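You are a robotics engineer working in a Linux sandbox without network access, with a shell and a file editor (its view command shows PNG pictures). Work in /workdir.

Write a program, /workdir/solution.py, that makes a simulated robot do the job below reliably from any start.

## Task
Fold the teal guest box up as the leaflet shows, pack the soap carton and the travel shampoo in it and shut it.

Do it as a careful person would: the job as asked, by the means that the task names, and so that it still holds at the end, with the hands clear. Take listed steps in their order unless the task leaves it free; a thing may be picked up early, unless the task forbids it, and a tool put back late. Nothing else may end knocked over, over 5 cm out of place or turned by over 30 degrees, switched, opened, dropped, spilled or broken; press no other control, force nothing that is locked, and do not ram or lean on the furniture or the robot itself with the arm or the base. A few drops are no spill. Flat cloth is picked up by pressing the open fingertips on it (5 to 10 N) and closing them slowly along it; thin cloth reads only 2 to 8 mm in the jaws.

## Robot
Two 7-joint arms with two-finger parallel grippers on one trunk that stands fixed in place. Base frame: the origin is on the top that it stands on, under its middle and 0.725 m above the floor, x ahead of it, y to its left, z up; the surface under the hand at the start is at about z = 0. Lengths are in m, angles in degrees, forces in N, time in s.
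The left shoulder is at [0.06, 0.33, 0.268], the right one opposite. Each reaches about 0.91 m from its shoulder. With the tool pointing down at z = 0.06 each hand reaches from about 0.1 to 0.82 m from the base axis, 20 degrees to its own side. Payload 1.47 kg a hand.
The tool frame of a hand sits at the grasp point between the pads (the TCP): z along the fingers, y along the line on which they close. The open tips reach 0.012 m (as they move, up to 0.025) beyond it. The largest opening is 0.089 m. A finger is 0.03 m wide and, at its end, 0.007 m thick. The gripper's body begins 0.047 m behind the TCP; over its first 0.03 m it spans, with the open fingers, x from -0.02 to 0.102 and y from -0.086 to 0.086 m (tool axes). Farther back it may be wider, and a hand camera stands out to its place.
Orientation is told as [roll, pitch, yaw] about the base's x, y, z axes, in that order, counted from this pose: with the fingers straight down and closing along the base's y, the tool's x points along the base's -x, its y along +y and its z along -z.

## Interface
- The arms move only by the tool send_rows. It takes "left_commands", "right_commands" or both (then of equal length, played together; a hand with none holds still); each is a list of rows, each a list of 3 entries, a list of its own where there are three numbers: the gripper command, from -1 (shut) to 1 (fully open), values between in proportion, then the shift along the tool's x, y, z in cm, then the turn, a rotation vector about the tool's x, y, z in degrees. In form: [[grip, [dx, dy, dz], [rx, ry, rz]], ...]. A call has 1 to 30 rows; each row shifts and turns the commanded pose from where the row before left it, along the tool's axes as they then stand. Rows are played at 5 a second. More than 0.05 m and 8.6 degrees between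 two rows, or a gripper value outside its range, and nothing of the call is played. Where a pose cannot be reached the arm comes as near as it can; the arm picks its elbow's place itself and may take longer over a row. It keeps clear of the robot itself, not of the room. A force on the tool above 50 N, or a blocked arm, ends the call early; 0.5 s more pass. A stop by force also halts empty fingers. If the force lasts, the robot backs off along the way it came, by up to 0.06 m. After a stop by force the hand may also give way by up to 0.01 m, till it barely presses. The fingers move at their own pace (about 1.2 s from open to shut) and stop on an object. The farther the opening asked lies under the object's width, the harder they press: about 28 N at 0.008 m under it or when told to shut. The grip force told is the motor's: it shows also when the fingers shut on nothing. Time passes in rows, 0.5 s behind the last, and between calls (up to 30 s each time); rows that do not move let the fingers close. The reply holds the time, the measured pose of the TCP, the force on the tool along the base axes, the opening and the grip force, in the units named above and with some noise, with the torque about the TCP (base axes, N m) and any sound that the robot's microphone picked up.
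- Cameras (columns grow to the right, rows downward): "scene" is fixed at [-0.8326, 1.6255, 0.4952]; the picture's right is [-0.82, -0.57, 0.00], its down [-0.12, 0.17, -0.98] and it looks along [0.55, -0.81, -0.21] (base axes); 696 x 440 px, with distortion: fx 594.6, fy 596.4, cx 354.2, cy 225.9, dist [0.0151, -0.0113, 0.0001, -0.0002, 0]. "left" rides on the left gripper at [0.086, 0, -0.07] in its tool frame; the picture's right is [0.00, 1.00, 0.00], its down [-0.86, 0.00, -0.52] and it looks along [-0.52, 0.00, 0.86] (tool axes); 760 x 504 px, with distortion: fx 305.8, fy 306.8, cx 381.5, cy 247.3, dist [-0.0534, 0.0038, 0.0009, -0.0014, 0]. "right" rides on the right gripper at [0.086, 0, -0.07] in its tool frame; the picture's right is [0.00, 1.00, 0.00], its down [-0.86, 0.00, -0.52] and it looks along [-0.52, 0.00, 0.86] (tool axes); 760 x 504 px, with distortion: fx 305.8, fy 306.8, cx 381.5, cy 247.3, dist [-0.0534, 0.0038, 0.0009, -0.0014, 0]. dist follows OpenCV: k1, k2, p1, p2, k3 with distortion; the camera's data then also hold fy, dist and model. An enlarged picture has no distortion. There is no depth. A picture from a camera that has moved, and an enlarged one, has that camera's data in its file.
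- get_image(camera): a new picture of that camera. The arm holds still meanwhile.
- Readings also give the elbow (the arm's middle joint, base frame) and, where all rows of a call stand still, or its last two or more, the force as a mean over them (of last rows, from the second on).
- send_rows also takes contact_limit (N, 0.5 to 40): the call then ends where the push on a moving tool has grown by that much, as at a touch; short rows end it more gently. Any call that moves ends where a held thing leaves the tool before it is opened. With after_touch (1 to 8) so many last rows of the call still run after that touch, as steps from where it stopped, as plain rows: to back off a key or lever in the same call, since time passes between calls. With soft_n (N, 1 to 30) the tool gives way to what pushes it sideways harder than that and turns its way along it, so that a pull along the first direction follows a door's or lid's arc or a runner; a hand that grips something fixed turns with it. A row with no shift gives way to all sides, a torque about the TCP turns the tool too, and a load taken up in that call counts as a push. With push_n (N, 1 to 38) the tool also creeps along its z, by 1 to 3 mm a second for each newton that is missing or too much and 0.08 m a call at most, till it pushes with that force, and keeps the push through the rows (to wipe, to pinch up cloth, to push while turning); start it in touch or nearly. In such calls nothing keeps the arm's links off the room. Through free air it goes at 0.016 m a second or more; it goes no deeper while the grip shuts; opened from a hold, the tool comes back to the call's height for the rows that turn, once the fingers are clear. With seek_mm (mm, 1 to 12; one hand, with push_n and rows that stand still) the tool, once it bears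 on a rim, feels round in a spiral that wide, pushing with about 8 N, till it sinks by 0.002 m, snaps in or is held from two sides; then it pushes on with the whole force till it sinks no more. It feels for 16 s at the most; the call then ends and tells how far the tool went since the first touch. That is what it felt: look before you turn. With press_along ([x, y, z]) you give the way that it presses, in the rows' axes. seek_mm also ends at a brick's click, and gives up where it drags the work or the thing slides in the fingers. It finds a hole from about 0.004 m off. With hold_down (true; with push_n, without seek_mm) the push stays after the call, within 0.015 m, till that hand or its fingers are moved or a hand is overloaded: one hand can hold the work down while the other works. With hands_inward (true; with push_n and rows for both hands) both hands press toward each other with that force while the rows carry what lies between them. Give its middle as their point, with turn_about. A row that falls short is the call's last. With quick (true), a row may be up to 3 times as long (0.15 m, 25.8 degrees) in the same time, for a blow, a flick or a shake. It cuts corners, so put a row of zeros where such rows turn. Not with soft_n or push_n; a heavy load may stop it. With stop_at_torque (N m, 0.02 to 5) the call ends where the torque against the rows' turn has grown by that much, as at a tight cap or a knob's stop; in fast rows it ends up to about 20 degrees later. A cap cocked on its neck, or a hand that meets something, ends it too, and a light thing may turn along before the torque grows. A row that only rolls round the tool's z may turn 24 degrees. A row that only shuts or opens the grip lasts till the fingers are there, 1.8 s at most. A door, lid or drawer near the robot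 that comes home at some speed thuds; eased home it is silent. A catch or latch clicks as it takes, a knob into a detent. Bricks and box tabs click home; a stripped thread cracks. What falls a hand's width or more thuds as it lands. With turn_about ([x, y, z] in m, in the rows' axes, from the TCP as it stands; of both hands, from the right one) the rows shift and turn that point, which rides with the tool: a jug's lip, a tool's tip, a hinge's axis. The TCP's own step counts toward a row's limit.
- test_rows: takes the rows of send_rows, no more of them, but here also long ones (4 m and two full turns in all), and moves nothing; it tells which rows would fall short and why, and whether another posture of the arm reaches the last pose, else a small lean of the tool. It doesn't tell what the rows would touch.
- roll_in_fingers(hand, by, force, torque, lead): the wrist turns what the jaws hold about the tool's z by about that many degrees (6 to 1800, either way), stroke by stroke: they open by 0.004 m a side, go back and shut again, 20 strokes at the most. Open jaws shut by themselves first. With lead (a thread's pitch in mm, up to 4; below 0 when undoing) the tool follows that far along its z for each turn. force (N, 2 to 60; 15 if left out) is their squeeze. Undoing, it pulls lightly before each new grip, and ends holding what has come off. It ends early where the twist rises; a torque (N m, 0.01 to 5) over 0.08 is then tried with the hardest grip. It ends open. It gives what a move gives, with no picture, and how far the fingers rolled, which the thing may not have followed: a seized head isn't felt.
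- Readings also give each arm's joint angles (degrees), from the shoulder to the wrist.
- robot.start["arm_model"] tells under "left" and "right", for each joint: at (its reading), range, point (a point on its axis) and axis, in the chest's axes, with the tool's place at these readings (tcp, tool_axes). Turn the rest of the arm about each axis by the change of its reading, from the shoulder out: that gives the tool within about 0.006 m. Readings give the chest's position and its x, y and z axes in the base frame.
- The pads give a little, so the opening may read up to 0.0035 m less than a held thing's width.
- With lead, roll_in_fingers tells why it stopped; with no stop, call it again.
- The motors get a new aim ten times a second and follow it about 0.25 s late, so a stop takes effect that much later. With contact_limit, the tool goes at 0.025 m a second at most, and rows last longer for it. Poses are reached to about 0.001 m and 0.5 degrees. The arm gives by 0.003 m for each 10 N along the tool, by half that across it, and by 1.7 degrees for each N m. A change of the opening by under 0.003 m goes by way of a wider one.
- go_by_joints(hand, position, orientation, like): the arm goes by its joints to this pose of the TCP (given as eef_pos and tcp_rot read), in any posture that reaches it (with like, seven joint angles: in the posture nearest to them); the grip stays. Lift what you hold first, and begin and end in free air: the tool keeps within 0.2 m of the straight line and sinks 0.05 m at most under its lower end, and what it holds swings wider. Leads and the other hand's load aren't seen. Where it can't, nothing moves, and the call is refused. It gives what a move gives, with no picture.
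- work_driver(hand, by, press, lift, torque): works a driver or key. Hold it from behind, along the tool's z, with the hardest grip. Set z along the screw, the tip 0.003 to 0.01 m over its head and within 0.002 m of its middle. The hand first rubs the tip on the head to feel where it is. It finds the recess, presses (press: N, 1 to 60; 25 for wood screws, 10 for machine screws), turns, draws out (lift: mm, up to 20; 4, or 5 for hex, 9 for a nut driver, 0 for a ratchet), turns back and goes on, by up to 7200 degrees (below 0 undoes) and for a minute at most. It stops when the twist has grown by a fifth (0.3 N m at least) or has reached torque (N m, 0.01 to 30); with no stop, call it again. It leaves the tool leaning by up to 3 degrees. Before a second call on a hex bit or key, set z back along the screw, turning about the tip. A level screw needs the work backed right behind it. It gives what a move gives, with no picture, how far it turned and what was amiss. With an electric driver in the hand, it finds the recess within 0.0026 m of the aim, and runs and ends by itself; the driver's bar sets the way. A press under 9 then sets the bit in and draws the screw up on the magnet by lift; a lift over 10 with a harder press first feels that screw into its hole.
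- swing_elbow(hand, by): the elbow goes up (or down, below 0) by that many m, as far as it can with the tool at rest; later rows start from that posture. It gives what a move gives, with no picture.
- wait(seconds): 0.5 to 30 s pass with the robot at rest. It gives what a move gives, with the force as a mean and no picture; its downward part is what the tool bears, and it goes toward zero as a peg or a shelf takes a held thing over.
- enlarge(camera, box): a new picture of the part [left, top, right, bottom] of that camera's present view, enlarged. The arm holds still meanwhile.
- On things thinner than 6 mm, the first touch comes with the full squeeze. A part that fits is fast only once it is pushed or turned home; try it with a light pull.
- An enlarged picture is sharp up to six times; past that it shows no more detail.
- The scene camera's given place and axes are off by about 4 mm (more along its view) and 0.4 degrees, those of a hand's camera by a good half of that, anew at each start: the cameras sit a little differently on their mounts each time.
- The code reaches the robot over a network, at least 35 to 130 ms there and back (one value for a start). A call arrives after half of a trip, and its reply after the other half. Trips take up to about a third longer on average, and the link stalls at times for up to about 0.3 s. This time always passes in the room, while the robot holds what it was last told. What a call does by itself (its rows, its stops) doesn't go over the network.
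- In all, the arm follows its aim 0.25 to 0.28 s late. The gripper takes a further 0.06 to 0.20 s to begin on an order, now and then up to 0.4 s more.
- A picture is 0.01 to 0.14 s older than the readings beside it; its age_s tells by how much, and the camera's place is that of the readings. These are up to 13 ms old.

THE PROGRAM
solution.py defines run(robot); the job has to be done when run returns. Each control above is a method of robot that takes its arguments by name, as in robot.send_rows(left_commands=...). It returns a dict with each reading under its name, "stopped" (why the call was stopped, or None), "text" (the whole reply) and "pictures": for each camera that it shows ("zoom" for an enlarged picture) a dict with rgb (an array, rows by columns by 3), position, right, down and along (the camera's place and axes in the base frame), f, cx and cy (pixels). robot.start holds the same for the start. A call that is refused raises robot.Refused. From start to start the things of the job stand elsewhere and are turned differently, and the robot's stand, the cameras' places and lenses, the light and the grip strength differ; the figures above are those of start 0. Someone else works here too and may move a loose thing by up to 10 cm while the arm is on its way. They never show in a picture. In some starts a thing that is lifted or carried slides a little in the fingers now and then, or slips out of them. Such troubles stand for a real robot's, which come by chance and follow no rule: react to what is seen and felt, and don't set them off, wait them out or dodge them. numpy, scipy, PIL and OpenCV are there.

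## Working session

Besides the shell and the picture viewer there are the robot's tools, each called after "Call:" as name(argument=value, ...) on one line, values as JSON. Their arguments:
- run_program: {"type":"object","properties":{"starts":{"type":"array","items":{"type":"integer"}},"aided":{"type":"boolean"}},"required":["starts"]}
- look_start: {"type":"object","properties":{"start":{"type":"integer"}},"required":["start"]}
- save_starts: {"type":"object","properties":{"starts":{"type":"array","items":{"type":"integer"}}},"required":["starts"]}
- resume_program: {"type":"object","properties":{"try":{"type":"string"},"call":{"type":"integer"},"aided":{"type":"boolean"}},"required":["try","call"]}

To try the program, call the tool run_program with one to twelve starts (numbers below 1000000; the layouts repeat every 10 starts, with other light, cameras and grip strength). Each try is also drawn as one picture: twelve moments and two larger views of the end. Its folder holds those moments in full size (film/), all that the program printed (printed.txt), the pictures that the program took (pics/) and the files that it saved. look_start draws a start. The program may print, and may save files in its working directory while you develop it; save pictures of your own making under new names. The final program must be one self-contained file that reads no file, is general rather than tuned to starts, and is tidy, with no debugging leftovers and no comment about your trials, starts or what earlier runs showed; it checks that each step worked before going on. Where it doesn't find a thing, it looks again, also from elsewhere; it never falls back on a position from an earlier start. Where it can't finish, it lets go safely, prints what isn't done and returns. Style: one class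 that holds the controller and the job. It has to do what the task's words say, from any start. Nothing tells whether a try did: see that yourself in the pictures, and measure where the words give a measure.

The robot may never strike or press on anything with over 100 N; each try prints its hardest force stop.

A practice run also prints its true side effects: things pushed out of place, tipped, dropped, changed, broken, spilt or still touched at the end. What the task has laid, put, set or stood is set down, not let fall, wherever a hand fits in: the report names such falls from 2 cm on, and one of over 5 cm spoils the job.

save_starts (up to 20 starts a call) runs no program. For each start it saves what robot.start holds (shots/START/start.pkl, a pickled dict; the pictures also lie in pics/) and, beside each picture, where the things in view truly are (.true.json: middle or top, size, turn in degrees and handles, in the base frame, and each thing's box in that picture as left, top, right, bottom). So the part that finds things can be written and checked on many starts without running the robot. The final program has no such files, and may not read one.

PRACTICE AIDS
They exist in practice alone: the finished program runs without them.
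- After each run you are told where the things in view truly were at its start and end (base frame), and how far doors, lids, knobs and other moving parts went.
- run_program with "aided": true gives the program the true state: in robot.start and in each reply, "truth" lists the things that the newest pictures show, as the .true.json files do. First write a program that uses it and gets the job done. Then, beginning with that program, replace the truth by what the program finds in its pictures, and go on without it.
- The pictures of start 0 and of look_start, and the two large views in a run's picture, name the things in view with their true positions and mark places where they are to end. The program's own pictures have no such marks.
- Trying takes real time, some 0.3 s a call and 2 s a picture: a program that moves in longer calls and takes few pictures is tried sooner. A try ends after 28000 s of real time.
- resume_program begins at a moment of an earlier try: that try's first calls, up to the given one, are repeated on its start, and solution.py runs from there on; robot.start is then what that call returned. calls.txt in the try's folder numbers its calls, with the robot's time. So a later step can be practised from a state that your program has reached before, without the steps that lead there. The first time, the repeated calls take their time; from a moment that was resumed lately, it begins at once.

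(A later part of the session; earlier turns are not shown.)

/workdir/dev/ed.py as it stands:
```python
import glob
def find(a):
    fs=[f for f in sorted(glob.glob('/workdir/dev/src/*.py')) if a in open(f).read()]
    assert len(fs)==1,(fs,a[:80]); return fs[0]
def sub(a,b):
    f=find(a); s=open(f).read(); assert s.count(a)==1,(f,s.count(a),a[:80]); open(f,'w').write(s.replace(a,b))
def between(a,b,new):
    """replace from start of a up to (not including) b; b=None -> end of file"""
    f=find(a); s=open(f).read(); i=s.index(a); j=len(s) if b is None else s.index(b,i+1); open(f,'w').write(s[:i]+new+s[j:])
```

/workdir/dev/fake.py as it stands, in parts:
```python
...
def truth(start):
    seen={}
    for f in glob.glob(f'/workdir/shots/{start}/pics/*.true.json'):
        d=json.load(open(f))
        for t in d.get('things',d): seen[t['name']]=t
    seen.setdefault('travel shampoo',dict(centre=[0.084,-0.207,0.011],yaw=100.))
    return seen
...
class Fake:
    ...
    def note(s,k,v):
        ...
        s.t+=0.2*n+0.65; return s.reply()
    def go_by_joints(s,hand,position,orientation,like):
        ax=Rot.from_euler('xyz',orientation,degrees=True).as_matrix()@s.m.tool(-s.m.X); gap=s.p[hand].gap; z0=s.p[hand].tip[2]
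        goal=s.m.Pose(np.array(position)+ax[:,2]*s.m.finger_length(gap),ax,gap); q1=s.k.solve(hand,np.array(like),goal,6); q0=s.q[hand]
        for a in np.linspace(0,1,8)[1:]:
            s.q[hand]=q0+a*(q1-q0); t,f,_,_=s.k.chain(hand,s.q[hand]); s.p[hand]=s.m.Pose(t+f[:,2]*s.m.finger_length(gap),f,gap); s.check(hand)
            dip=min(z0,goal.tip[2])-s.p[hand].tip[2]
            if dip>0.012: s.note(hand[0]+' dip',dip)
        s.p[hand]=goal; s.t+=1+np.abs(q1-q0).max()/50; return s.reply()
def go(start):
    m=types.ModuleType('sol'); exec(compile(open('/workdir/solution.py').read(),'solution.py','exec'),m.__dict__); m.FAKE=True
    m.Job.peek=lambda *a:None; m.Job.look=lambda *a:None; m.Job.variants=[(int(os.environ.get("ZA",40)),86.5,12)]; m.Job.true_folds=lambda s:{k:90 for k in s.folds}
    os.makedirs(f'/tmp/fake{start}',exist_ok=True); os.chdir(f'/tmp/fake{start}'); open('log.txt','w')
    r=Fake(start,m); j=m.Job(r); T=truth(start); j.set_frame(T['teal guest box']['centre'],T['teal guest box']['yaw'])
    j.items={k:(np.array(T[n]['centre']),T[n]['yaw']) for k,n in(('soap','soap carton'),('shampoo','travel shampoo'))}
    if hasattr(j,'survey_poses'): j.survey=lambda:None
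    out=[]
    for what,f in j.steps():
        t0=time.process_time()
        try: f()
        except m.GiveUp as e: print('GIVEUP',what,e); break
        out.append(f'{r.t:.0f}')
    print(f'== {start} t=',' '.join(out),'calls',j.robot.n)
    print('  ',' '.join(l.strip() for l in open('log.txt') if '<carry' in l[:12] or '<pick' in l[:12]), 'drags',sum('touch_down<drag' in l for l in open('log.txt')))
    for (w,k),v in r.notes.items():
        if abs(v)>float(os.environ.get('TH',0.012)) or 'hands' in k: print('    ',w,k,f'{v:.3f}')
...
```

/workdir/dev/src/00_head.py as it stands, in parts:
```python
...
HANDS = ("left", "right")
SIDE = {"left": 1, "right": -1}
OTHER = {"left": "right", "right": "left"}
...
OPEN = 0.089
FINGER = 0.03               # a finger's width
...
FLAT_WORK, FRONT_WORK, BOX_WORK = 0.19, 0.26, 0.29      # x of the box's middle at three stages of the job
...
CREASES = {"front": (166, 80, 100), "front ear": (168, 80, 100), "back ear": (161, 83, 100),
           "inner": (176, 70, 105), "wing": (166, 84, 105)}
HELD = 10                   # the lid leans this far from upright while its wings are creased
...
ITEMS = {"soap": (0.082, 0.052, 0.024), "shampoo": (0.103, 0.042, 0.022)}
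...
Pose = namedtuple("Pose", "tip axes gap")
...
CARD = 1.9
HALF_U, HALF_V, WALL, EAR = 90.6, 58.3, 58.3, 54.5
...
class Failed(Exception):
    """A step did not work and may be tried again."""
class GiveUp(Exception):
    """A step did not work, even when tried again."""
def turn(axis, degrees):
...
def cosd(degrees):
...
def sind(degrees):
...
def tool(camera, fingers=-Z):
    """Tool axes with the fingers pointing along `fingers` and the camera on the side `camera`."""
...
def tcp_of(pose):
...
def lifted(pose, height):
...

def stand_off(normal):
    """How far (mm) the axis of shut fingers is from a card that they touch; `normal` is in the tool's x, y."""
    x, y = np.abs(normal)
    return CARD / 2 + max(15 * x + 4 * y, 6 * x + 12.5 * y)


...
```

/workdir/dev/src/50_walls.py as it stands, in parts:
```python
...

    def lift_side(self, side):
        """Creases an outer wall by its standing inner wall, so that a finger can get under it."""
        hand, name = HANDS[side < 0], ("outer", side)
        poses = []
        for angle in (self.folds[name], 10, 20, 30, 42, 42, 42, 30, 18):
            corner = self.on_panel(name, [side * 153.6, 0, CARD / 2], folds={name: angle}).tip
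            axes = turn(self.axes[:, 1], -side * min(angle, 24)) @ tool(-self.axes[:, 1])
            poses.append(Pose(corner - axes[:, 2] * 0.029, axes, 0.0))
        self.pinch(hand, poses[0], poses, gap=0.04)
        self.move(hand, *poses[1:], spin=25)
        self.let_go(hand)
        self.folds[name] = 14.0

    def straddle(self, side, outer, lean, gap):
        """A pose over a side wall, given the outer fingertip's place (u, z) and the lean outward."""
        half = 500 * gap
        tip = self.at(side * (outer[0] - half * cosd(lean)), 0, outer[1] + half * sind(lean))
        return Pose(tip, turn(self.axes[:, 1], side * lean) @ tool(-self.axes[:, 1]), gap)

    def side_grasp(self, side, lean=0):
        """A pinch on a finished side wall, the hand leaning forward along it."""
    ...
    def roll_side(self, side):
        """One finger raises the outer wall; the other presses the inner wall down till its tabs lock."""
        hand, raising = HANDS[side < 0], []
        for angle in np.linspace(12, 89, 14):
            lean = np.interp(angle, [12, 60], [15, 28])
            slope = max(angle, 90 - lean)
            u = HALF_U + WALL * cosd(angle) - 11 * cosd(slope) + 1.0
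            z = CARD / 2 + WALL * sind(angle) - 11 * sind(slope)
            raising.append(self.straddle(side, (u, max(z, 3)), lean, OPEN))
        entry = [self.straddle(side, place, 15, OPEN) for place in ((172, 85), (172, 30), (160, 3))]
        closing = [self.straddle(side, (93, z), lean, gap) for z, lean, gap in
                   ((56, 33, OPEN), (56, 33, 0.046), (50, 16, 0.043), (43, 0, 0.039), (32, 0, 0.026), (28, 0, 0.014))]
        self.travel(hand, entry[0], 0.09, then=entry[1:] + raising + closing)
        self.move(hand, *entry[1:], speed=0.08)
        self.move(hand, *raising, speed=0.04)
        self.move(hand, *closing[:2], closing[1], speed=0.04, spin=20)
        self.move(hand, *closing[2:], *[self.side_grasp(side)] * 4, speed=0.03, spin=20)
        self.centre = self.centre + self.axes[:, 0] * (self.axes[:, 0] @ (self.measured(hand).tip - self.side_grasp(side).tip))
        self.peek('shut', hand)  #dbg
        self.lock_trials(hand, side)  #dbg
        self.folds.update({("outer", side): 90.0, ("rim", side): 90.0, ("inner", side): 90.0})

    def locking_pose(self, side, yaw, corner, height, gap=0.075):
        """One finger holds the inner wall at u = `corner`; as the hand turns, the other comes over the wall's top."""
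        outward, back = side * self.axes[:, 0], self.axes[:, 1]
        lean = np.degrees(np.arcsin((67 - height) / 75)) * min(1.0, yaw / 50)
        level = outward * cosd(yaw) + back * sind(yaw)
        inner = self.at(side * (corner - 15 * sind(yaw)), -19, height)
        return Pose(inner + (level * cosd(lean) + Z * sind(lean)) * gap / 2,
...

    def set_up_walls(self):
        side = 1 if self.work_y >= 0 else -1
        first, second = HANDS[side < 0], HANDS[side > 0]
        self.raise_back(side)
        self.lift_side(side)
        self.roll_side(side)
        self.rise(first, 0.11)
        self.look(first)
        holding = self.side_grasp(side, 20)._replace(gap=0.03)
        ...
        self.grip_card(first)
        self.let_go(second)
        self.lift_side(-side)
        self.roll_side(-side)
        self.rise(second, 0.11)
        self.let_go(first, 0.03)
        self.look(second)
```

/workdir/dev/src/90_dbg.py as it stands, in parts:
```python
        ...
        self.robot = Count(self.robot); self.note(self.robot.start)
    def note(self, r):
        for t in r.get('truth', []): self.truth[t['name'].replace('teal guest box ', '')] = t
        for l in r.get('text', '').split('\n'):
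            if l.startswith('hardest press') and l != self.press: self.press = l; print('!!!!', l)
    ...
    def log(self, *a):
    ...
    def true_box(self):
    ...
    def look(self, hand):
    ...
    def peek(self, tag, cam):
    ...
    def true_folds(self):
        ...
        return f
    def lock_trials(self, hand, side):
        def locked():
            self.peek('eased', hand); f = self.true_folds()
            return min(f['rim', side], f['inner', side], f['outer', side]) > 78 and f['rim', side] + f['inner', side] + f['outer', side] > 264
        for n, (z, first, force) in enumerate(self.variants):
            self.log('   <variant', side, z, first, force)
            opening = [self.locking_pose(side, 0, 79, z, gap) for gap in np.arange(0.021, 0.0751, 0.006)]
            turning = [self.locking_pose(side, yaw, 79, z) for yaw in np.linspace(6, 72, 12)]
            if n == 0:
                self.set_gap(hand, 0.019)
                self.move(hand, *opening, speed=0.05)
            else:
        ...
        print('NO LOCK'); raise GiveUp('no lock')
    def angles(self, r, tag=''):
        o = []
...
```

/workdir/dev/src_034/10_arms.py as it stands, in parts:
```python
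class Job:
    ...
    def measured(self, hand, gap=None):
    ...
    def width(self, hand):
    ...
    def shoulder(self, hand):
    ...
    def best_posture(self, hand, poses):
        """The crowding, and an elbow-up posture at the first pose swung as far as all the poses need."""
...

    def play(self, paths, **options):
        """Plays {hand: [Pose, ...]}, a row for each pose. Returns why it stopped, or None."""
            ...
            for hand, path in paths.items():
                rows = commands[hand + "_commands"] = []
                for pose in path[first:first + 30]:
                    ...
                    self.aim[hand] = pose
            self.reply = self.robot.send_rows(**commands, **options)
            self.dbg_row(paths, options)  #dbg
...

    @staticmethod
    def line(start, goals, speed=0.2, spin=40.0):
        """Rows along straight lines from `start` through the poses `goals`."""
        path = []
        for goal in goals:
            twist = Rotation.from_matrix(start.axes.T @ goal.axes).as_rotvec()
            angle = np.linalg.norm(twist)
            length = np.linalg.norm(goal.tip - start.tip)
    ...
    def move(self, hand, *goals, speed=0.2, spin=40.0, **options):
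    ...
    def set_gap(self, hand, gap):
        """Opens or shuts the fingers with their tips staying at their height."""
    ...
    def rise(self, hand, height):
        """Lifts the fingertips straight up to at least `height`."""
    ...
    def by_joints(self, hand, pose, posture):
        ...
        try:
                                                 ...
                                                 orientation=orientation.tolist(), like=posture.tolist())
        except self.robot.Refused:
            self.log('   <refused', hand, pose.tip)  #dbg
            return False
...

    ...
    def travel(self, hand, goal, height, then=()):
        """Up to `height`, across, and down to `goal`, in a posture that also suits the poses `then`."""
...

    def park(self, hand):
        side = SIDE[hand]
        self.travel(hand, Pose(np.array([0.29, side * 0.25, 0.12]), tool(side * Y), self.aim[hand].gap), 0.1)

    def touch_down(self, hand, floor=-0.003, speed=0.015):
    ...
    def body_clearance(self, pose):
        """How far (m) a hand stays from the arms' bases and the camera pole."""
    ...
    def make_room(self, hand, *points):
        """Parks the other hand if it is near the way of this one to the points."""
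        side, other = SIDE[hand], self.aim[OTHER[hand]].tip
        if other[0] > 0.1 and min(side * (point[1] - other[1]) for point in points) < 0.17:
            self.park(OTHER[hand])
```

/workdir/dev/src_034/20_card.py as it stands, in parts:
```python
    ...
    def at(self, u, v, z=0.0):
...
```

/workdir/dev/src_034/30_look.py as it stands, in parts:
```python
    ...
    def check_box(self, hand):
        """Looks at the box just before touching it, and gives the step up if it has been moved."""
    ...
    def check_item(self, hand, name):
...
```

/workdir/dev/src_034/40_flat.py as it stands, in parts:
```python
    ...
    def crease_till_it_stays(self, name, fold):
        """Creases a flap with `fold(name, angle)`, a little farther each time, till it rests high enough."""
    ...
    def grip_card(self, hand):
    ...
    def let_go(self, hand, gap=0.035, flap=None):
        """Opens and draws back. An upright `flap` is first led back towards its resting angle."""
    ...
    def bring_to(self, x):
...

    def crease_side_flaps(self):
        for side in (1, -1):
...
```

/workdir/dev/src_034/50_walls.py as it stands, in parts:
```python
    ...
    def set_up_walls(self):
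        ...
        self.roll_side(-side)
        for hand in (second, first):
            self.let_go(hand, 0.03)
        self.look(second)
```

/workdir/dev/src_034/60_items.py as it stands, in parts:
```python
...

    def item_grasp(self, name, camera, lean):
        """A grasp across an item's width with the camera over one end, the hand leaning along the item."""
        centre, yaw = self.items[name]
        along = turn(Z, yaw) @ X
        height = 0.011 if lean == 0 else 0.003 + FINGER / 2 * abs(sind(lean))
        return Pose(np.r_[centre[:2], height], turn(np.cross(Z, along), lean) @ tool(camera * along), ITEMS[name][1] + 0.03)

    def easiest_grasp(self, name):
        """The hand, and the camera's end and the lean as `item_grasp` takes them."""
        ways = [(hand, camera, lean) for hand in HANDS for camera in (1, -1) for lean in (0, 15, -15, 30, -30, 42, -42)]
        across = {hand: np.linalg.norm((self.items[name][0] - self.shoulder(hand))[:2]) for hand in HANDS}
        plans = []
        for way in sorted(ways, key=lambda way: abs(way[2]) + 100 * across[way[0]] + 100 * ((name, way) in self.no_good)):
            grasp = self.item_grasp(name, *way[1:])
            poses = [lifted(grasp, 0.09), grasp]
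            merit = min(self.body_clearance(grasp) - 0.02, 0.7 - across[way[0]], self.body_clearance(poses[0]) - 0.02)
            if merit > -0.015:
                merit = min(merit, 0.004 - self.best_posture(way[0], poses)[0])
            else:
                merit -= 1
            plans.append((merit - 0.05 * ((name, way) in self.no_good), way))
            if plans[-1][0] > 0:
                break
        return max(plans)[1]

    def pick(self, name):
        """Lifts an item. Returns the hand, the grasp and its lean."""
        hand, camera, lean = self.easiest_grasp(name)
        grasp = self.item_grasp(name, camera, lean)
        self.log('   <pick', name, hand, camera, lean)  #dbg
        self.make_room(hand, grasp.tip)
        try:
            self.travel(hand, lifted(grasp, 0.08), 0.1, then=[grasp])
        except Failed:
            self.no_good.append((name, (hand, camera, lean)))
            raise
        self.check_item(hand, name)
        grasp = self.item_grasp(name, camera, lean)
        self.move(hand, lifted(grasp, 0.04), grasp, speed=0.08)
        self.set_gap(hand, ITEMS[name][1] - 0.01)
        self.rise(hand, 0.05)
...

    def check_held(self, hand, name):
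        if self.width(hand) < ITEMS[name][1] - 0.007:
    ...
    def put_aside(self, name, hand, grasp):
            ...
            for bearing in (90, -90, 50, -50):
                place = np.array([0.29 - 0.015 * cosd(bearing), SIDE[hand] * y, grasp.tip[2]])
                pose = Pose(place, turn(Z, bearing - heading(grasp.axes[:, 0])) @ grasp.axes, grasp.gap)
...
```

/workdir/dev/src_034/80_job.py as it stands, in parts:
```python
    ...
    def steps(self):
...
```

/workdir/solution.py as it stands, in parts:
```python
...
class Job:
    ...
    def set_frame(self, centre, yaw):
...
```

```bash
cd /workdir/dev; python3 - <<'EOF'
from ed import *
between('''    def crease_side_flaps(self):''',None,'''    def inner_grasp(self, side, reach, angle, gap=0.0):
        """A pinch on an upright inner wall whose foot lies `reach` from the floor's edge, `angle` above the table."""
        tilt = turn(self.axes[:, 1], -side * self.tilt * (gap == 0 and angle < 12))  #dbg
        foot = self.at(side * (HALF_U + reach * cosd(angle)), 0, CARD / 2 + reach * sind(angle))
        return Pose(foot + tilt @ Z * 0.014, tilt @ tool(-self.axes[:, 1]), gap)

    def move_both(self, stations, speed):
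        return self.play({hand: self.line(self.aim[hand], [self.inner_grasp(SIDE[hand], *station) for station in stations], speed)
                          for hand in HANDS})

    def crease_rims(self):
        """Both hands pinch the inner walls and push them together, which folds the narrow rims, then lift the outer walls."""
        for hand in HANDS:
            self.rise(hand, 0.09)
        for hand in HANDS:
            grasps = [self.inner_grasp(SIDE[hand], *station) for station in ((72, 0, OPEN), (63, 0), (58, 46))]
            self.travel(hand, lifted(grasps[0], 0.075), 0.09, then=grasps)
        self.check_box(hand)
        self.move_both([(72, 0, OPEN)], 0.1)
        self.move_both([(63, 0, 0.04)] + [(63, 0, 0.00001)] * 3, 0.05)
        self.peek('pinched', hand)  #dbg
        if min(self.width(hand) for hand in HANDS) < 0.0008:
            raise Failed("the fingers missed an inner wall")
        self.move_both([(62.5, 6)], 0.02)
        for reach in np.linspace(60.5, 63 - self.push, 5):  #dbg
            self.move_both([(reach, 8)], 0.005); self.peek('pushed', hand)  #dbg
        self.move_both([(58.5, 12), (58, 24), (58, 36), (58, 47), (58, 47), (58, 47), (58, 33), (59, 20)], 0.04)
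        self.peek('lifted', hand)  #dbg
        self.move_both([(59, 20, 0.045)] * 3, 0.05)
        self.play({hand: self.line(self.aim[hand], [lifted(self.aim[hand], 0.065)], 0.1) for hand in HANDS})
        for side in (1, -1):
            self.folds.update({("outer", side): 16.0, ("rim", side): 78.0, ("inner", side): 8.0})
        self.look("left")
        self.look("right")

    def crease_side_flaps(self):
        for side in (1, -1):
            for flap in ("back ear", "inner"):
                self.bring_to(BOX_WORK)
                self.crease_till_it_stays((flap, side), self.fold_flap)
        self.crease_rims()

''')
between('''    def lift_side(self, side):''','''    def straddle(''','')
sub('''        self.lift_side(side)
''','')
sub('''        self.lift_side(-side)
''','')
between('''    def locking_pose(self''','''    def set_up_walls(self):''','')
between('''        self.move(hand, *closing[:2], closing[1], speed=0.04, spin=20)
''','''        self.folds.update({("outer", side): 90.0''','''        self.move(hand, *closing[:2], closing[1], speed=0.04, spin=20)
        self.peek('outer up', hand)  #dbg
        for pose in closing[2:]:  #dbg
            if self.move(hand, pose, pose, speed=0.03, spin=20): break  #dbg
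            self.peek('closing', hand)  #dbg
        self.move(hand, *[self.side_grasp(side)] * 4, speed=0.03)
        self.centre = self.centre + self.axes[:, 0] * (self.axes[:, 0] @ (self.measured(hand).tip - self.side_grasp(side).tip))
        self.peek('shut', hand)  #dbg
        self.lock_trials(hand, side)  #dbg
''')
between('''    def lock_trials(self, hand, side):''','''    def angles(self''','''    def lock_trials(self, hand, side):
        def locked():
            self.set_gap(hand, 0.022); self.peek('opened', hand); f = self.true_folds()
            return min(f['rim', side], f['inner', side], f['outer', side]) > 70 and f['rim', side] + f['inner', side] + f['outer', side] > 266
        g = self.side_grasp(side)
        if locked(): return print('LOCK', side)
        self.move(hand, lifted(g, -0.02)._replace(gap=0.022)); self.set_gap(hand, 0.0); self.peek('low pinch', hand)
        if locked(): return print('LOCK by low pinch', side)
        print('NO LOCK'); raise GiveUp('no lock')
''')
between('''        self.roll_side(side)
''','''        self.let_go(second)
''','''        self.roll_side(side)
        self.grip_card(first)
''')
sub('''        self.rise(second, 0.11)
        self.let_go(first, 0.03)
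''','''        for hand in (second, first):
            self.let_go(hand, 0.03)
''')
sub('''"inner": (176, 70, 105)''','''"inner": (97, 40, 70)''')
EOF
sed -n '/def set_up_walls/,$p' src/50_walls.py
```

```text
    def set_up_walls(self):
        side = 1 if self.work_y >= 0 else -1
        first, second = HANDS[side < 0], HANDS[side > 0]
        self.raise_back(side)
        self.roll_side(side)
        self.grip_card(first)
        self.let_go(second)
        self.roll_side(-side)
        for hand in (second, first):
            self.let_go(hand, 0.03)
        self.look(second)
```

```bash
cd /workdir; grep -n "pick\|refused\|route" runs/034_start4/log.txt | sed 's/ b=\[[^]]*\]//; s/  */ /g' | cut -c1-200 | head -30; echo; grep -n "<pick\|refused" runs/034_start3/log.txt | cut -c1-200; cat > /tmp/g.py <<'EOF'
import sys,types,pickle,numpy as np,os,itertools
sys.path.insert(0,'/workdir/dev'); import fake
def mk(start):
    m=types.ModuleType('sol'); exec(compile(open('/workdir/solution.py').read(),'solution.py','exec'),m.__dict__); m.FAKE=True
    os.makedirs('/tmp/fk',exist_ok=True); os.chdir('/tmp/fk')
    r=fake.Fake(start,m); j=m.Job(r); T=fake.truth(start); j.set_frame(T['teal guest box']['centre'],T['teal guest box']['yaw'])
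    j.items={k:(np.array(T[n]['centre']),T[n]['yaw']) for k,n in(('soap','soap carton'),('shampoo','travel shampoo'))}
    return m,j,r
EOF
python3 - <<'EOF'
exec(open('/tmp/g.py').read())
for s in range(10):
    m,j,r=mk(s); print(s,{k:(v[0][:2],v[1]) for k,v in j.items.items()})
EOF
```

```text
1: <route right [0.006, 0.002]
8: <route left [0.001]
11: <route right [0.001]
17: <route left [0.001]
21: <pick shampoo right 1 -42
22:[16 28s] travel<pick<repeat r p=[ 0.291 -0.14 0.21 ] e=[0.5 0.4 0.3]/0 F=[0.7, 0.7, 0.8] w=72.0 j=[ -3 -43 35 147 24 72 107] 
23: <route right [0.001]
24: <refused right [ 0.084 -0.207 0.1 ]
25:[18 31s] by_joints<travel<pick r p=[ 0.29 -0.3 0.2 ] e=[-0.1 -0.4 -0.2]/0 F=[0.4, 0.6, 0.1] w=72.0 j=[ -3 -52 9 158 7 73 0] 
26: <refused right [ 0.084 -0.207 0.1 ]
27: <pick shampoo right -1 -42
28: <route right [0.001]
29: <refused right [ 0.084 -0.207 0.1 ]
30:[21 33s] by_joints<travel<pick r p=[ 0.29 -0.3 0.2 ] e=[-0.1 -0.2 -0.2]/0 F=[-0.4, 1.6, 0.0] w=72.0 j=[ -3 -52 9 158 7 73 0] 
31: <refused right [ 0.084 -0.207 0.1 ]
32: <pick shampoo left 1 -42
34:[24 43s] travel<pick<repeat l p=[ 0.093 -0.163 0.109] e=[ 8.7 44.2 9.1]/12 F=[-0.2, 0.1, -0.5] w=71.8 j=[ 53 23 19 111 33 65 -127] left hand out of reach, approached as far as the arm can: row 29 (
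35:[25 44s] travel<pick<repeat l p=[ 0.094 -0.163 0.102] e=[10.3 43.5 9. ]/12 F=[0.0, 0.2, -0.4] w=71.8 j=[ 53 24 19 111 33 64 -128] 
41: self.repeat(lambda: self.put_aside(name, *self.pick(name)[:2]), lambda: not self.in_the_way(name),

23:   <pick soap right -1 0
25:[19 33s] travel<pick<repeat r p=[ 0.29 -0.48  0.26] b=[311.3 173.  259.9] e=[ 0.  -0.1 -0.1]/0 F=[-0.2, 0.4, 0.6] w=81.8 j=[-33 -41   0 144   0  77 -33] 
27:   <refused right [0.096 0.171 0.1  ]
28:[21 35s] by_joints<travel<pick r p=[ 0.29 -0.3   0.2 ] b=[130.8 166.5 199.9] e=[-0.2  0.4 -0.1]/0 F=[-0.1, -0.3, -0.2] w=81.8 j=[  7 -51   0 159   0  72   7] 
29:   <refused right [0.096 0.171 0.1  ]
30:   <pick soap left -1 -42
31:[23 38s] travel<pick<repeat l p=[0.288 0.25  0.119] b=[-418.3  146.   118.7] e=[0.3 0.8 0. ]/0 F=[0.2, 0.1, 0.8] w=82.0 j=[ -6 -45  27 167  23  57  91] 
33:[24 40s] by_joints<travel<pick l p=[0.25  0.234 0.125] b=[-400.7  108.2  124.9] e=[ 0.4  0.2 -0.1]/0 F=[-0.3, -0.2, -0.6] w=82.0 j=[ -3 -52  23 169  28  67  54] 
34:[25 42s] by_joints<travel<pick l p=[0.212 0.218 0.121] b=[-383.5   70.2  121.2] e=[ 0.3 -0.1  0. ]/0 F=[-0.1, -0.4, 0.0] w=82.0 j=[ -3 -48  26 166  29  75  23] 
35:[26 43s] by_joints<travel<pick l p=[0.173 0.203 0.117] b=[-367.    31.8  117.4] e=[-0.3  0.4 -0. ]/0 F=[-0.1, 0.3, -0.4] w=82.0 j=[  1 -39  34 161  26  81   1] 
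36:[27 44s] by_joints<travel<pick l p=[0.135 0.185 0.114] b=[-348.4   -5.1  113.9] e=[-0.  -0.   0.1]/0 F=[-0.9, -0.2, -0.1] w=82.0 j=[  7 -31  48 155  21  83 -12] 
37:[28 46s] by_joints<travel<pick l p=[0.096 0.17  0.1  ] b=[-332.   -43.4  100.3] e=[ 0.3 -0.7  0.3]/0 F=[-0.9, 0.7, 0.3] w=82.0 j=[ 76  -8   2 150  -1  80  -1] 
38:[29 47s] travel<pick<repeat l p=[0.096 0.171 0.094] b=[-332.5  -43.5   94. ] e=[ 0.2 -0.2  0.9]/0 F=[0.2, 0.9, -1.0] w=82.0 j=[ 76  -8   3 150  -1  79  -1] 
39:   <30> check_item<pick: box=[0.128, -0.163, 0.001] yaw=-92.0 tilt=0
41:[32 51s] set_gap<pick<repeat l p=[0.095 0.171 0.013] b=[-332.9  -44.2   13.1] e=[-0.5  0.2  0.1]/0 F=[0.3, 0.5, -0.1] w=51.9 j=[ 75   7   4 151  -1  64   0] 
42:[33 52s] rise<pick<repeat l p=[0.094 0.173 0.052] b=[-334.5  -46.1   51.7] e=[-2.4  1.9  1.7]/0 F=[0.2, -0.3, -1.3] w=51.9 j=[ 75  -1   4 151  -1  72  -1] 
394:   <pick soap left 1 0
395:[368 592s] rise<travel<pick l p=[0.307 0.05  0.102] b=[ 90.2   2.3 101.9] e=[ 1.3 -3.   1.9]/0 F=[-0.2, -0.2, 0.2] w=30.7 j=[  3 -14  46 145  13  45  36] 
397:[370 596s] travel<pick<pack_one l p=[0.288 0.344 0.09 ] b=[382.2  36.6  90.4] e=[-0.5 -0.4 -0.6]/0 F=[0.4, -0.1, -1.3] w=81.8 j=[-24 -44  25 172  22  51  71] 
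398:   <371> check_item<pick: box=[0.305, -0.04, 0.001] yaw=87.0 tilt=0 BW=42 FW=78 LBE=88 LFE=92 LIW=100 LOW=17 LWT=64 RBE=86 RFE=87 RIW=78
400:[373 600s] set_gap<pick<pack_one l p=[0.289 0.344 0.012] b=[382.5  35.9  11.6] e=[ 0.1 -0.2  0.6]/0 F=[0.1, 1.2, -0.6] w=51.8 j=[-24 -24  29 176  26  27  70] 
401:[374 601s] rise<pick<pack_one l p=[0.29  0.342 0.049] b=[380.6  35.3  48.7] e=[ 0.7 -2.1 -1.3]/0 F=[0.6, -0.4, -0.7] w=51.8 j=[-23 -36  27 175  24  41  71] 
414:   <pick shampoo right 1 0
415:[387 620s] travel<pick<pack_one r p=[ 0.289 -0.251  0.119] b=[-211.2    5.2  119.4] e=[-1.3 -0.6 -0.6]/0 F=[0.3, 1.2, 0.0] w=71.6 j=[ -5 -45  25 167  21  58  92] 
417:[388 623s] by_joints<travel<pick r p=[ 0.165 -0.51   0.1  ] b=[-476.4  114.9   99.8] e=[-0.7  0.2 -0.2]/0 F=[0.5, 0.3, -0.4] w=71.6 j=[-88 -57  34 173  32  63  74] 
418:[389 624s] travel<pick<pack_one r p=[ 0.166 -0.509  0.091] b=[-475.3  114.7   91.3] e=[-0.4  1.3  0.3]/0 F=[0.0, -0.1, 0.3] w=71.6 j=[-88 -56  35 174  33  61  74] 
419:   <390> check_item<pick: box=[0.305, -0.04, 0.001] yaw=87.0 tilt=0 BW=40 FW=78 LBE=89 LFE=93 LIW=99 LOW=18 L=-30 RBE=75 RFE=87 RIW=80 ROW=38 RWT=26
421:[392 628s] set_gap<pick<pack_one r p=[ 0.165 -0.511  0.012] b=[-477.6  114.7   11.6] e=[-0.6 -1.   0.6]/0 F=[-0.1, 0.2, -0.4] w=41.9 j=[-75 -30  26 180  25  30  83] 
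422:[393 629s] rise<pick<pack_one r p=[ 0.166 -0.511  0.049] b=[-477.7  114.3   49.1] e=[-0.2 -1.1 -0.9]/0 F=[0.5, -0.5, -1.3] w=41.9 j=[-75 -43  24 178  23  44  84] 
427:   <pick shampoo right 1 0
428:[398 636s] travel<pick<pack_one r p=[ 0.173 -0.505  0.099] b=[-470.8  107.2   99.2] e=[-0.2 -0.  -0.8]/0 F=[-0.5, -0.4, -0.4] w=71.5 j=[-74 -53  21 175  20  58  83] 
430:[399 637s] by_joints<travel<pick r p=[ 0.166 -0.51   0.1  ] b=[-476.7  114.2   99.8] e=[ 0.  -0.1 -0.2]/0 F=[0.3, 0.8, -0.1] w=71.5 j=[-88 -57  34 173  32  63  74] 
431:[400 638s] travel<pick<pack_one r p=[ 0.166 -0.51   0.092] b=[-476.2  114.3   91.6] e=[-0.1  0.5  0.6]/0 F=[-0.3, 0.0, -0.2] w=71.5 j=[-88 -56  35 174  33  61  74] 
432:   <401> check_item<pick: box=[0.305, -0.04, 0.001] yaw=87.0 tilt=0 BW=40 FW=78 LWT=63 L=-30 RBE=75 RFE=87 RIW=80 ROW=38 RWT=26
434:   <pick shampoo right 1 0
435:[403 640s] travel<pick<pack_one r p=[ 0.194 -0.576  0.09 ] b=[-541.3   82.4   89.5] e=[-0.6  1.8 -1.5]/0 F=[-0.3, 0.1, 0.3] w=71.5 j=[-98 -33  40 162  29  48  73] 
436:   <404> check_item<pick: box=[0.305, -0.04, 0.001] yaw=87.0 tilt=0 BW=40 FW=78 LBE=89 LFE=93 L=-30 RBE=75 RFE=87 RIW=80 ROW=38 RWT=26
438:[406 644s] set_gap<pick<pack_one r p=[ 0.195 -0.579  0.011] b=[-543.7   81.5   10.7] e=[ 0.2 -0.7 -0.3]/0 F=[-0.9, 0.2, 0.1] w=42.1 j=[-105  -14   50  166   26   26   76] 
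439:[407 645s] rise<pick<pack_one r p=[ 0.195 -0.579  0.049] b=[-543.8   81.6   48.6] e=[ 0.1 -0.8 -1.4]/0 F=[-0.5, 0.2, -0.1] w=42.1 j=[-102  -26   46  164   30   38   73] 
445:   <pick shampoo right 1 0
446:[412 654s] travel<pick<pack_one r p=[ 0.192 -0.577  0.091] b=[-542.3   84.6   91.2] e=[-2.9  0.9  0.2]/0 F=[-0.5, 0.6, -0.1] w=71.7 j=[-63 -27   2 164   1  43  94] 
447:   <413> check_item<pick: box=[0.305, -0.04, 0.001] yaw=87.0 tilt=0 BW=40 FW=78 LBE=89 LFE=93 L=-30 RBE=75 RFE=87 RIW=80 ROW=38 RWT=26
450:   <pick shampoo right 1 0
451:[416 658s] travel<pick<pack_one r p=[ 0.264 -0.542  0.091] b=[-503.8   14.5   90.9] e=[ 0.1  0.7 -0.1]/0 F=[0.0, 0.9, 0.3] w=71.7 j=[-52 -24   6 161   3  42  86] 
452:   <417> check_item<pick: box=[0.305, -0.04, 0.001] yaw=87.0 tilt=0 BW=40 FW=78 LBE=89 LWT=63 L=-30 RBE=75 RFE=87 RIW=80 ROW=38 RWT=26
454:[419 661s] set_gap<pick<pack_one r p=[ 0.263 -0.543  0.011] b=[-504.9   16.1   10.9] e=[-1.5 -0.4 -0.1]/0 F=[0.1, -0.9, -0.5] w=41.8 j=[-52  -8   6 165   2  24  86] 
455:[420 662s] rise<pick<pack_one r p=[ 0.264 -0.542  0.049] b=[-503.    15.1   49.5] e=[-0.4  1.4 -0.5]/0 F=[0.0, -0.6, -0.7] w=41.8 j=[-52 -17   6 164   3  34  86] 
0 {'soap': (array([0.087, 0.579]), -83.0), 'shampoo': (array([ 0.196, -0.111]), 179.0)}
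1 {'soap': (array([ 0.16 , -0.071]), 161.0), 'shampoo': (array([0.102, 0.669]), 112.0)}
2 {'soap': (array([ 0.165, -0.169]), -92.0), 'shampoo': (array([0.163, 0.458]), -7.0)}
3 {'soap': (array([0.096, 0.171]), 100.0), 'shampoo': (array([ 0.166, -0.51 ]), -158.0)}
4 {'soap': (array([0.208, 0.438]), -126.0), 'shampoo': (array([ 0.084, -0.207]), 100.0)}
5 {'soap': (array([ 0.199, -0.556]), -81.0), 'shampoo': (array([0.109, 0.173]), 95.0)}
6 {'soap': (array([0.174, 0.212]), 38.0), 'shampoo': (array([ 0.064, -0.527]), 125.0)}
7 {'soap': (array([ 0.205, -0.251]), 101.0), 'shampoo': (array([0.242, 0.413]), 156.0)}
8 {'soap': (array([0.235, 0.243]), -8.0), 'shampoo': (array([ 0.197, -0.367]), 52.0)}
9 {'soap': (array([ 0.031, -0.117]), -87.0), 'shampoo': (array([0.007, 0.611]), 127.0)}
```

```bash
cd /workdir; grep -n -A14 "test_rows" dev/lib.py | head -50; grep -rh "fall short\|would be\|reached" runs/*/printed.txt | sed 's/[0-9.-]\+/N/g' | sort | uniq -c | sort -rn | head -20 | cut -c1-420
```

```text
105:    return b.r.test_rows(**{h+'_commands':rows})['text']
      2 N N right hand would fall short: row N, N (row N: the arm would meet the robot's body; short by N m and N degrees; no clear posture reaches the last pose from here; it does with the tool turned by [N, N, N] degrees about the base axes)
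      2 N N right hand would fall short: row N (row N: the arm would meet the robot's body; short by N m and N degrees; no clear posture reaches the last pose from here; it does with the tool turned by [N, N, N] degrees about the base axes)
      2 N N right hand would fall short: row N (row N: joint N, N at its end (N is at the shoulder); short by N m and N degrees; another posture of the arm reaches the last pose)
```

```bash
cd /workdir/dev; sed -i 's/centre=\[0.084,-0.207,0.011\],yaw=100./centre=[0.084,-0.207,0.011],yaw=169./' fake.py; python3 - <<'EOF'
from ed import *
between('''    def item_grasp(self''','''    def check_held(self''','''    def item_grasp(self, name, camera, lean):
        """A grasp across an item's width with the camera over one end, the hand leaning towards an end."""
        centre, yaw = self.items[name]
        along = turn(Z, yaw) @ X
        tip = centre + along * 0.02 * np.sign(lean) * (abs(lean) >= 30)
        height = 0.011 if lean == 0 else 0.003 + FINGER / 2 * abs(sind(lean))
        return Pose(np.r_[tip[:2], height], turn(np.cross(Z, along), lean) @ tool(camera * along), ITEMS[name][1] + 0.026)

    def easiest_grasp(self, name):
        """The hand, and the camera's end and the lean as `item_grasp` takes them."""
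        ways = [(hand, camera, lean) for hand in HANDS for camera in (1, -1) for lean in (0, 15, -15, 30, -30, 42, -42, 52, -52)]
        across = {hand: np.linalg.norm((self.items[name][0] - self.shoulder(hand))[:2]) for hand in HANDS}
        plans = []
        for way in sorted(ways, key=lambda way: abs(way[2]) + 100 * across[way[0]] + 100 * ((name, way) in self.no_good)):
            hand, grasp = way[0], self.item_grasp(name, *way[1:])
            poses = [drawn_back(grasp, 0.08), grasp]
            merit = min(0.7 - across[hand], *(self.body_clearance(pose) - 0.012 for pose in poses))
            if merit > -0.015:
                merit = min(merit, 0.004 - self.best_posture(hand, poses)[0])
            else:
                merit -= 1
            if merit > -0.03:
                self.make_room(hand, grasp.tip)
                merit -= 0.5 * (not all(self.reachable(hand, pose) for pose in poses))
            self.log('   <way', name, way, round(merit, 3))  #dbg
            plans.append((merit - 0.05 * ((name, way) in self.no_good), way))
            if plans[-1][0] > 0:
                break
        return max(plans)[1]

    def pick(self, name):
        """Lifts an item. Returns the hand, the grasp and its lean."""
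        hand, camera, lean = self.easiest_grasp(name)
        grasp = self.item_grasp(name, camera, lean)
        self.log('   <pick', name, hand, camera, lean)  #dbg
        self.make_room(hand, grasp.tip)
        try:
            self.travel(hand, drawn_back(grasp, 0.08), 0.1, then=[grasp])
        except Failed:
            self.no_good.append((name, (hand, camera, lean)))
            raise
        self.check_item(hand, name)
        grasp = self.item_grasp(name, camera, lean)
        self.move(hand, drawn_back(grasp, 0.045), grasp, speed=0.08)
        self.set_gap(hand, ITEMS[name][1] - 0.01)
        self.move(hand, lifted(drawn_back(self.aim[hand], 0.04), 0.01), speed=0.1)
        self.check_held(hand, name)
        return hand, grasp, lean

''')
sub('''def stand_off(normal):''','''def drawn_back(pose, distance):
    return pose._replace(tip=pose.tip - pose.axes[:, 2] * distance)


def stand_off(normal):''')
sub('''    def park(self, hand):
        side = SIDE[hand]
        self.travel(hand, Pose(np.array([0.29, side * 0.25, 0.12]), tool(side * Y), self.aim[hand].gap), 0.1)
''','''    def reachable(self, hand, pose):
        """Asks the robot whether some posture of the arm reaches the pose."""
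        text = self.robot.test_rows(**{hand + "_commands": [self.row(self.aim[hand], pose)]})["text"]
        self.log('   <test', hand, pose.tip.round(3), text[:260])  #dbg
        return "fall short" not in text or "another posture" in text

    def park(self, hand, y=0.25):
        side = SIDE[hand]
        camera = side * Y if y < 0.3 else X
        self.travel(hand, Pose(np.array([0.29, side * y, 0.12]), tool(camera), self.aim[hand].gap), 0.1)
''')
sub('''        if other[0] > 0.1 and min(side * (point[1] - other[1]) for point in points) < 0.17:
            self.park(OTHER[hand])''','''        farthest = max(-side * point[1] for point in points)
        if other[0] > 0.1 and -side * other[1] < min(farthest + 0.17, 0.34):
            self.park(OTHER[hand], 0.25 if farthest < 0.08 else 0.345)''')
between('''                rows = commands[hand + "_commands"] = []''','''            self.reply = self.robot.send_rows''','''                poses = [self.aim[hand]] + path[first:first + 30]
                commands[hand + "_commands"] = [self.row(*pair) for pair in zip(poses, poses[1:])]
                self.aim[hand] = poses[-1]
''')
sub('''    def play(self, paths, **options):''','''    @staticmethod
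    def row(last, pose):
        shift = 100 * last.axes.T @ (tcp_of(pose) - tcp_of(last))
        twist = Rotation.from_matrix(last.axes.T @ pose.axes).as_rotvec(degrees=True)
        return [float(np.clip(2 * pose.gap / OPEN - 1, -1, 1)), shift.tolist(), twist.tolist()]

    def play(self, paths, **options):''')
sub('''                place = np.array([0.29 - 0.015 * cosd(bearing), SIDE[hand] * y, grasp.tip[2]])''','''                x = 0.06 + np.sqrt(max(0.23 ** 2 - (y - 0.33) ** 2, 0.0)) - 0.015 * cosd(bearing)
                place = np.array([x, SIDE[hand] * y, grasp.tip[2]])''')
sub('''        except self.robot.Refused:
            self.log('   <refused', hand, pose.tip)  #dbg''','''        except self.robot.Refused:
            self.log('   <refused', hand, pose.tip, str(__import__('sys').exc_info()[1])[:200])  #dbg''')
sub('''    def note(self, r):
''','''    def note(self, r):
        if 'clock' not in r: return
''')
EOF
cat > e.py <<'EOF'
import os, re, sys, traceback
def run(robot):
    m = re.search(r'start(\d+)', os.getcwd()); start = int(m[1]) if m else 0
    CREASES['front'] = (166, 76, 100)
    CREASES['front ear'] = (168, 70, 100); CREASES['wing'] = (166, 75, 100); CREASES['back ear'] = (161, 78, 100)
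    j = Job(robot); j.true_box()
    j.push, j.tilt, a = {7: (11, 0, 97), 17: (13, 0, 97), 27: (9.5, 0, 97), 37: (11, 10, 110), 2: (12, 8, 97), 4: (10, 0, 97), 1: (12, 0, 108)}.get(start, (11.5, 0, 97))
    CREASES['inner'] = (a, 35, 80)
    try:
        for what, f in j.steps():
            f(); j.log('   <%d> DONE' % j.robot.n, what); last = what
    except Exception as e:
        j.log(traceback.format_exc()); print('FAILED', what, j.robot.n, repr(e))
EOF
cd ..; python3 - <<'EOF'
s=open('dev/fake.py').read()
s=s.replace("    def go_by_joints(","    def test_rows(s,**kw): return {'text':'ok'}\n    def go_by_joints(").replace("m.Job.variants=","m.Job.push=11; m.Job.tilt=0; m.Job.variants=")
open('dev/fake.py','w').write(s)
EOF
python3 dev/build.py dev/e.py; (TH=0.008 python3 dev/fake.py 7 4 9 0 > /tmp/f1.txt &) ; TH=0.008 python3 dev/fake.py 3 6 5 8;  sleep 8; cat /tmp/f1.txt
```

```text
1296 lines
LOCK -1
LOCK 1
== 3 t= 26 53 176 243 384 464 510 572 612 calls 322
   <pick soap right -1 0 <carry left -0.011300000000000004 21 <carry left 0.0088 4 <pick soap right 1 0 <pick shampoo right 1 0 drags 0
     travel<survey l crowd0 0.008
     travel<fold_flap<raise_a_handle l crowd0 0.017
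     lever<fold_flap<raise_a_handle hands -dist -0.013
     fold_flap<raise_a_handle<crease_front_wall hands -dist -0.011
     sweep_front_ear<crease_front_ears hands -dist -0.013
     travel<pinch<raise_back l crowd1 0.010
     rise<travel<sweep_wing l crowd3 0.013
     travel<sweep_wing<crease_lid_flaps l crowd3 0.013
LOCK -1
LOCK 1
== 6 t= 27 45 88 163 319 398 469 530 570 calls 309
   <pick soap left 1 30 <carry left 0.007600000000000001 8 <pick soap left 1 0 <pick shampoo right 1 -15 <pick shampoo right 1 0 drags 0
     fold_flap<raise_a_handle<crease_front_wall hands -dist -0.015
     sweep_front_ear<crease_front_ears hands -dist -0.013
     travel<pinch<raise_back l crowd1 0.010
     travel<set_down<pack_one l crowd0 0.009
LOCK -1
LOCK 1
== 5 t= 23 50 169 236 378 458 504 567 607 calls 320
   <pick shampoo right -1 0 <carry left -0.011300000000000004 21 <carry left 0.0088 4 <pick soap right 1 0 <pick shampoo right 1 0 drags 0
     fold_flap<raise_a_handle<crease_front_wall hands -dist -0.013
     sweep_front_ear<crease_front_ears hands -dist -0.013
     travel<pinch<raise_back l crowd1 0.011
     rise<travel<sweep_wing l crowd3 0.013
     travel<sweep_wing<crease_lid_flaps l crowd3 0.013
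LOCK -1
LOCK 1
== 8 t= 22 42 156 224 365 445 510 571 611 calls 330
   <pick soap left 1 15 <carry left -0.011300000000000046 21 <carry left 0.0088 4 <pick soap left 1 0 <pick shampoo right 1 30 <pick shampoo right 1 0 drags 0
     lever<fold_flap<raise_a_handle hands -dist -0.012
     fold_flap<raise_a_handle<crease_front_wall hands -dist -0.010
     sweep_front_ear<crease_front_ears hands -dist -0.013
     travel<pinch<raise_back l crowd1 0.011
     travel<set_down<pack_one l crowd0 0.009
LOCK 1
LOCK -1
== 7 t= 19 38 80 145 296 376 445 506 551 calls 286
   <pick soap right 1 30 <carry left 0.0088 4 <pick soap right 1 0 <pick shampoo left 1 -15 <pick shampoo left 1 0 drags 0
     sweep_front_ear<crease_front_ears hands -dist -0.013
     pinch<crease_lid_flaps hands -dist -0.016
     set_gap<grip_card<pinch hands -dist -0.016
     set_gap<let_go<crease_lid_flaps hands -dist -0.016
LOCK 1
LOCK -1
== 4 t= 25 50 92 167 320 401 470 538 578 calls 337
   <pick shampoo right 1 -52 <carry left 0.007000000000000001 10 <pick soap left 1 -15 <pick soap left 1 0 <pick shampoo right 1 0 drags 0
     sweep_front_ear<crease_front_ears hands -dist -0.013
     travel<pinch<raise_back r crowd1 0.010
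LOCK 1
LOCK -1
== 9 t= 23 23 109 184 337 417 466 532 572 calls 300
   <carry left 0.0082 6 <pick soap left 1 0 <pick shampoo left 1 0 drags 3
     fold_flap<raise_a_handle<crease_front_wall hands -dist -0.010
     sweep_front_ear<crease_front_ears hands -dist -0.013
     travel<pinch<raise_back r crowd1 0.011
LOCK 1
LOCK -1
== 0 t= 26 48 171 245 385 464 525 593 633 calls 326
   <pick shampoo right 1 0 <carry left -0.011599999999999989 22 <carry left 0.0088 4 <pick soap left 1 0 <pick shampoo right 1 0 drags 1
     travel<survey r crowd0 0.009
     travel<pick<clear_place r crowd0 0.010
     lever<fold_flap<raise_a_handle hands -dist -0.012
     fold_flap<raise_a_handle<crease_front_wall hands -dist -0.010
     fold_flap<raise_a_handle<crease_front_wall r crowd1 0.008
     rise<carry<raise_a_handle r crowd1 0.010
     rise<travel<park r crowd0 0.020
     travel<park<make_room r crowd0 0.021
     sweep_front_ear<crease_front_ears hands -dist -0.013
     travel<pinch<raise_back r crowd1 0.010
```

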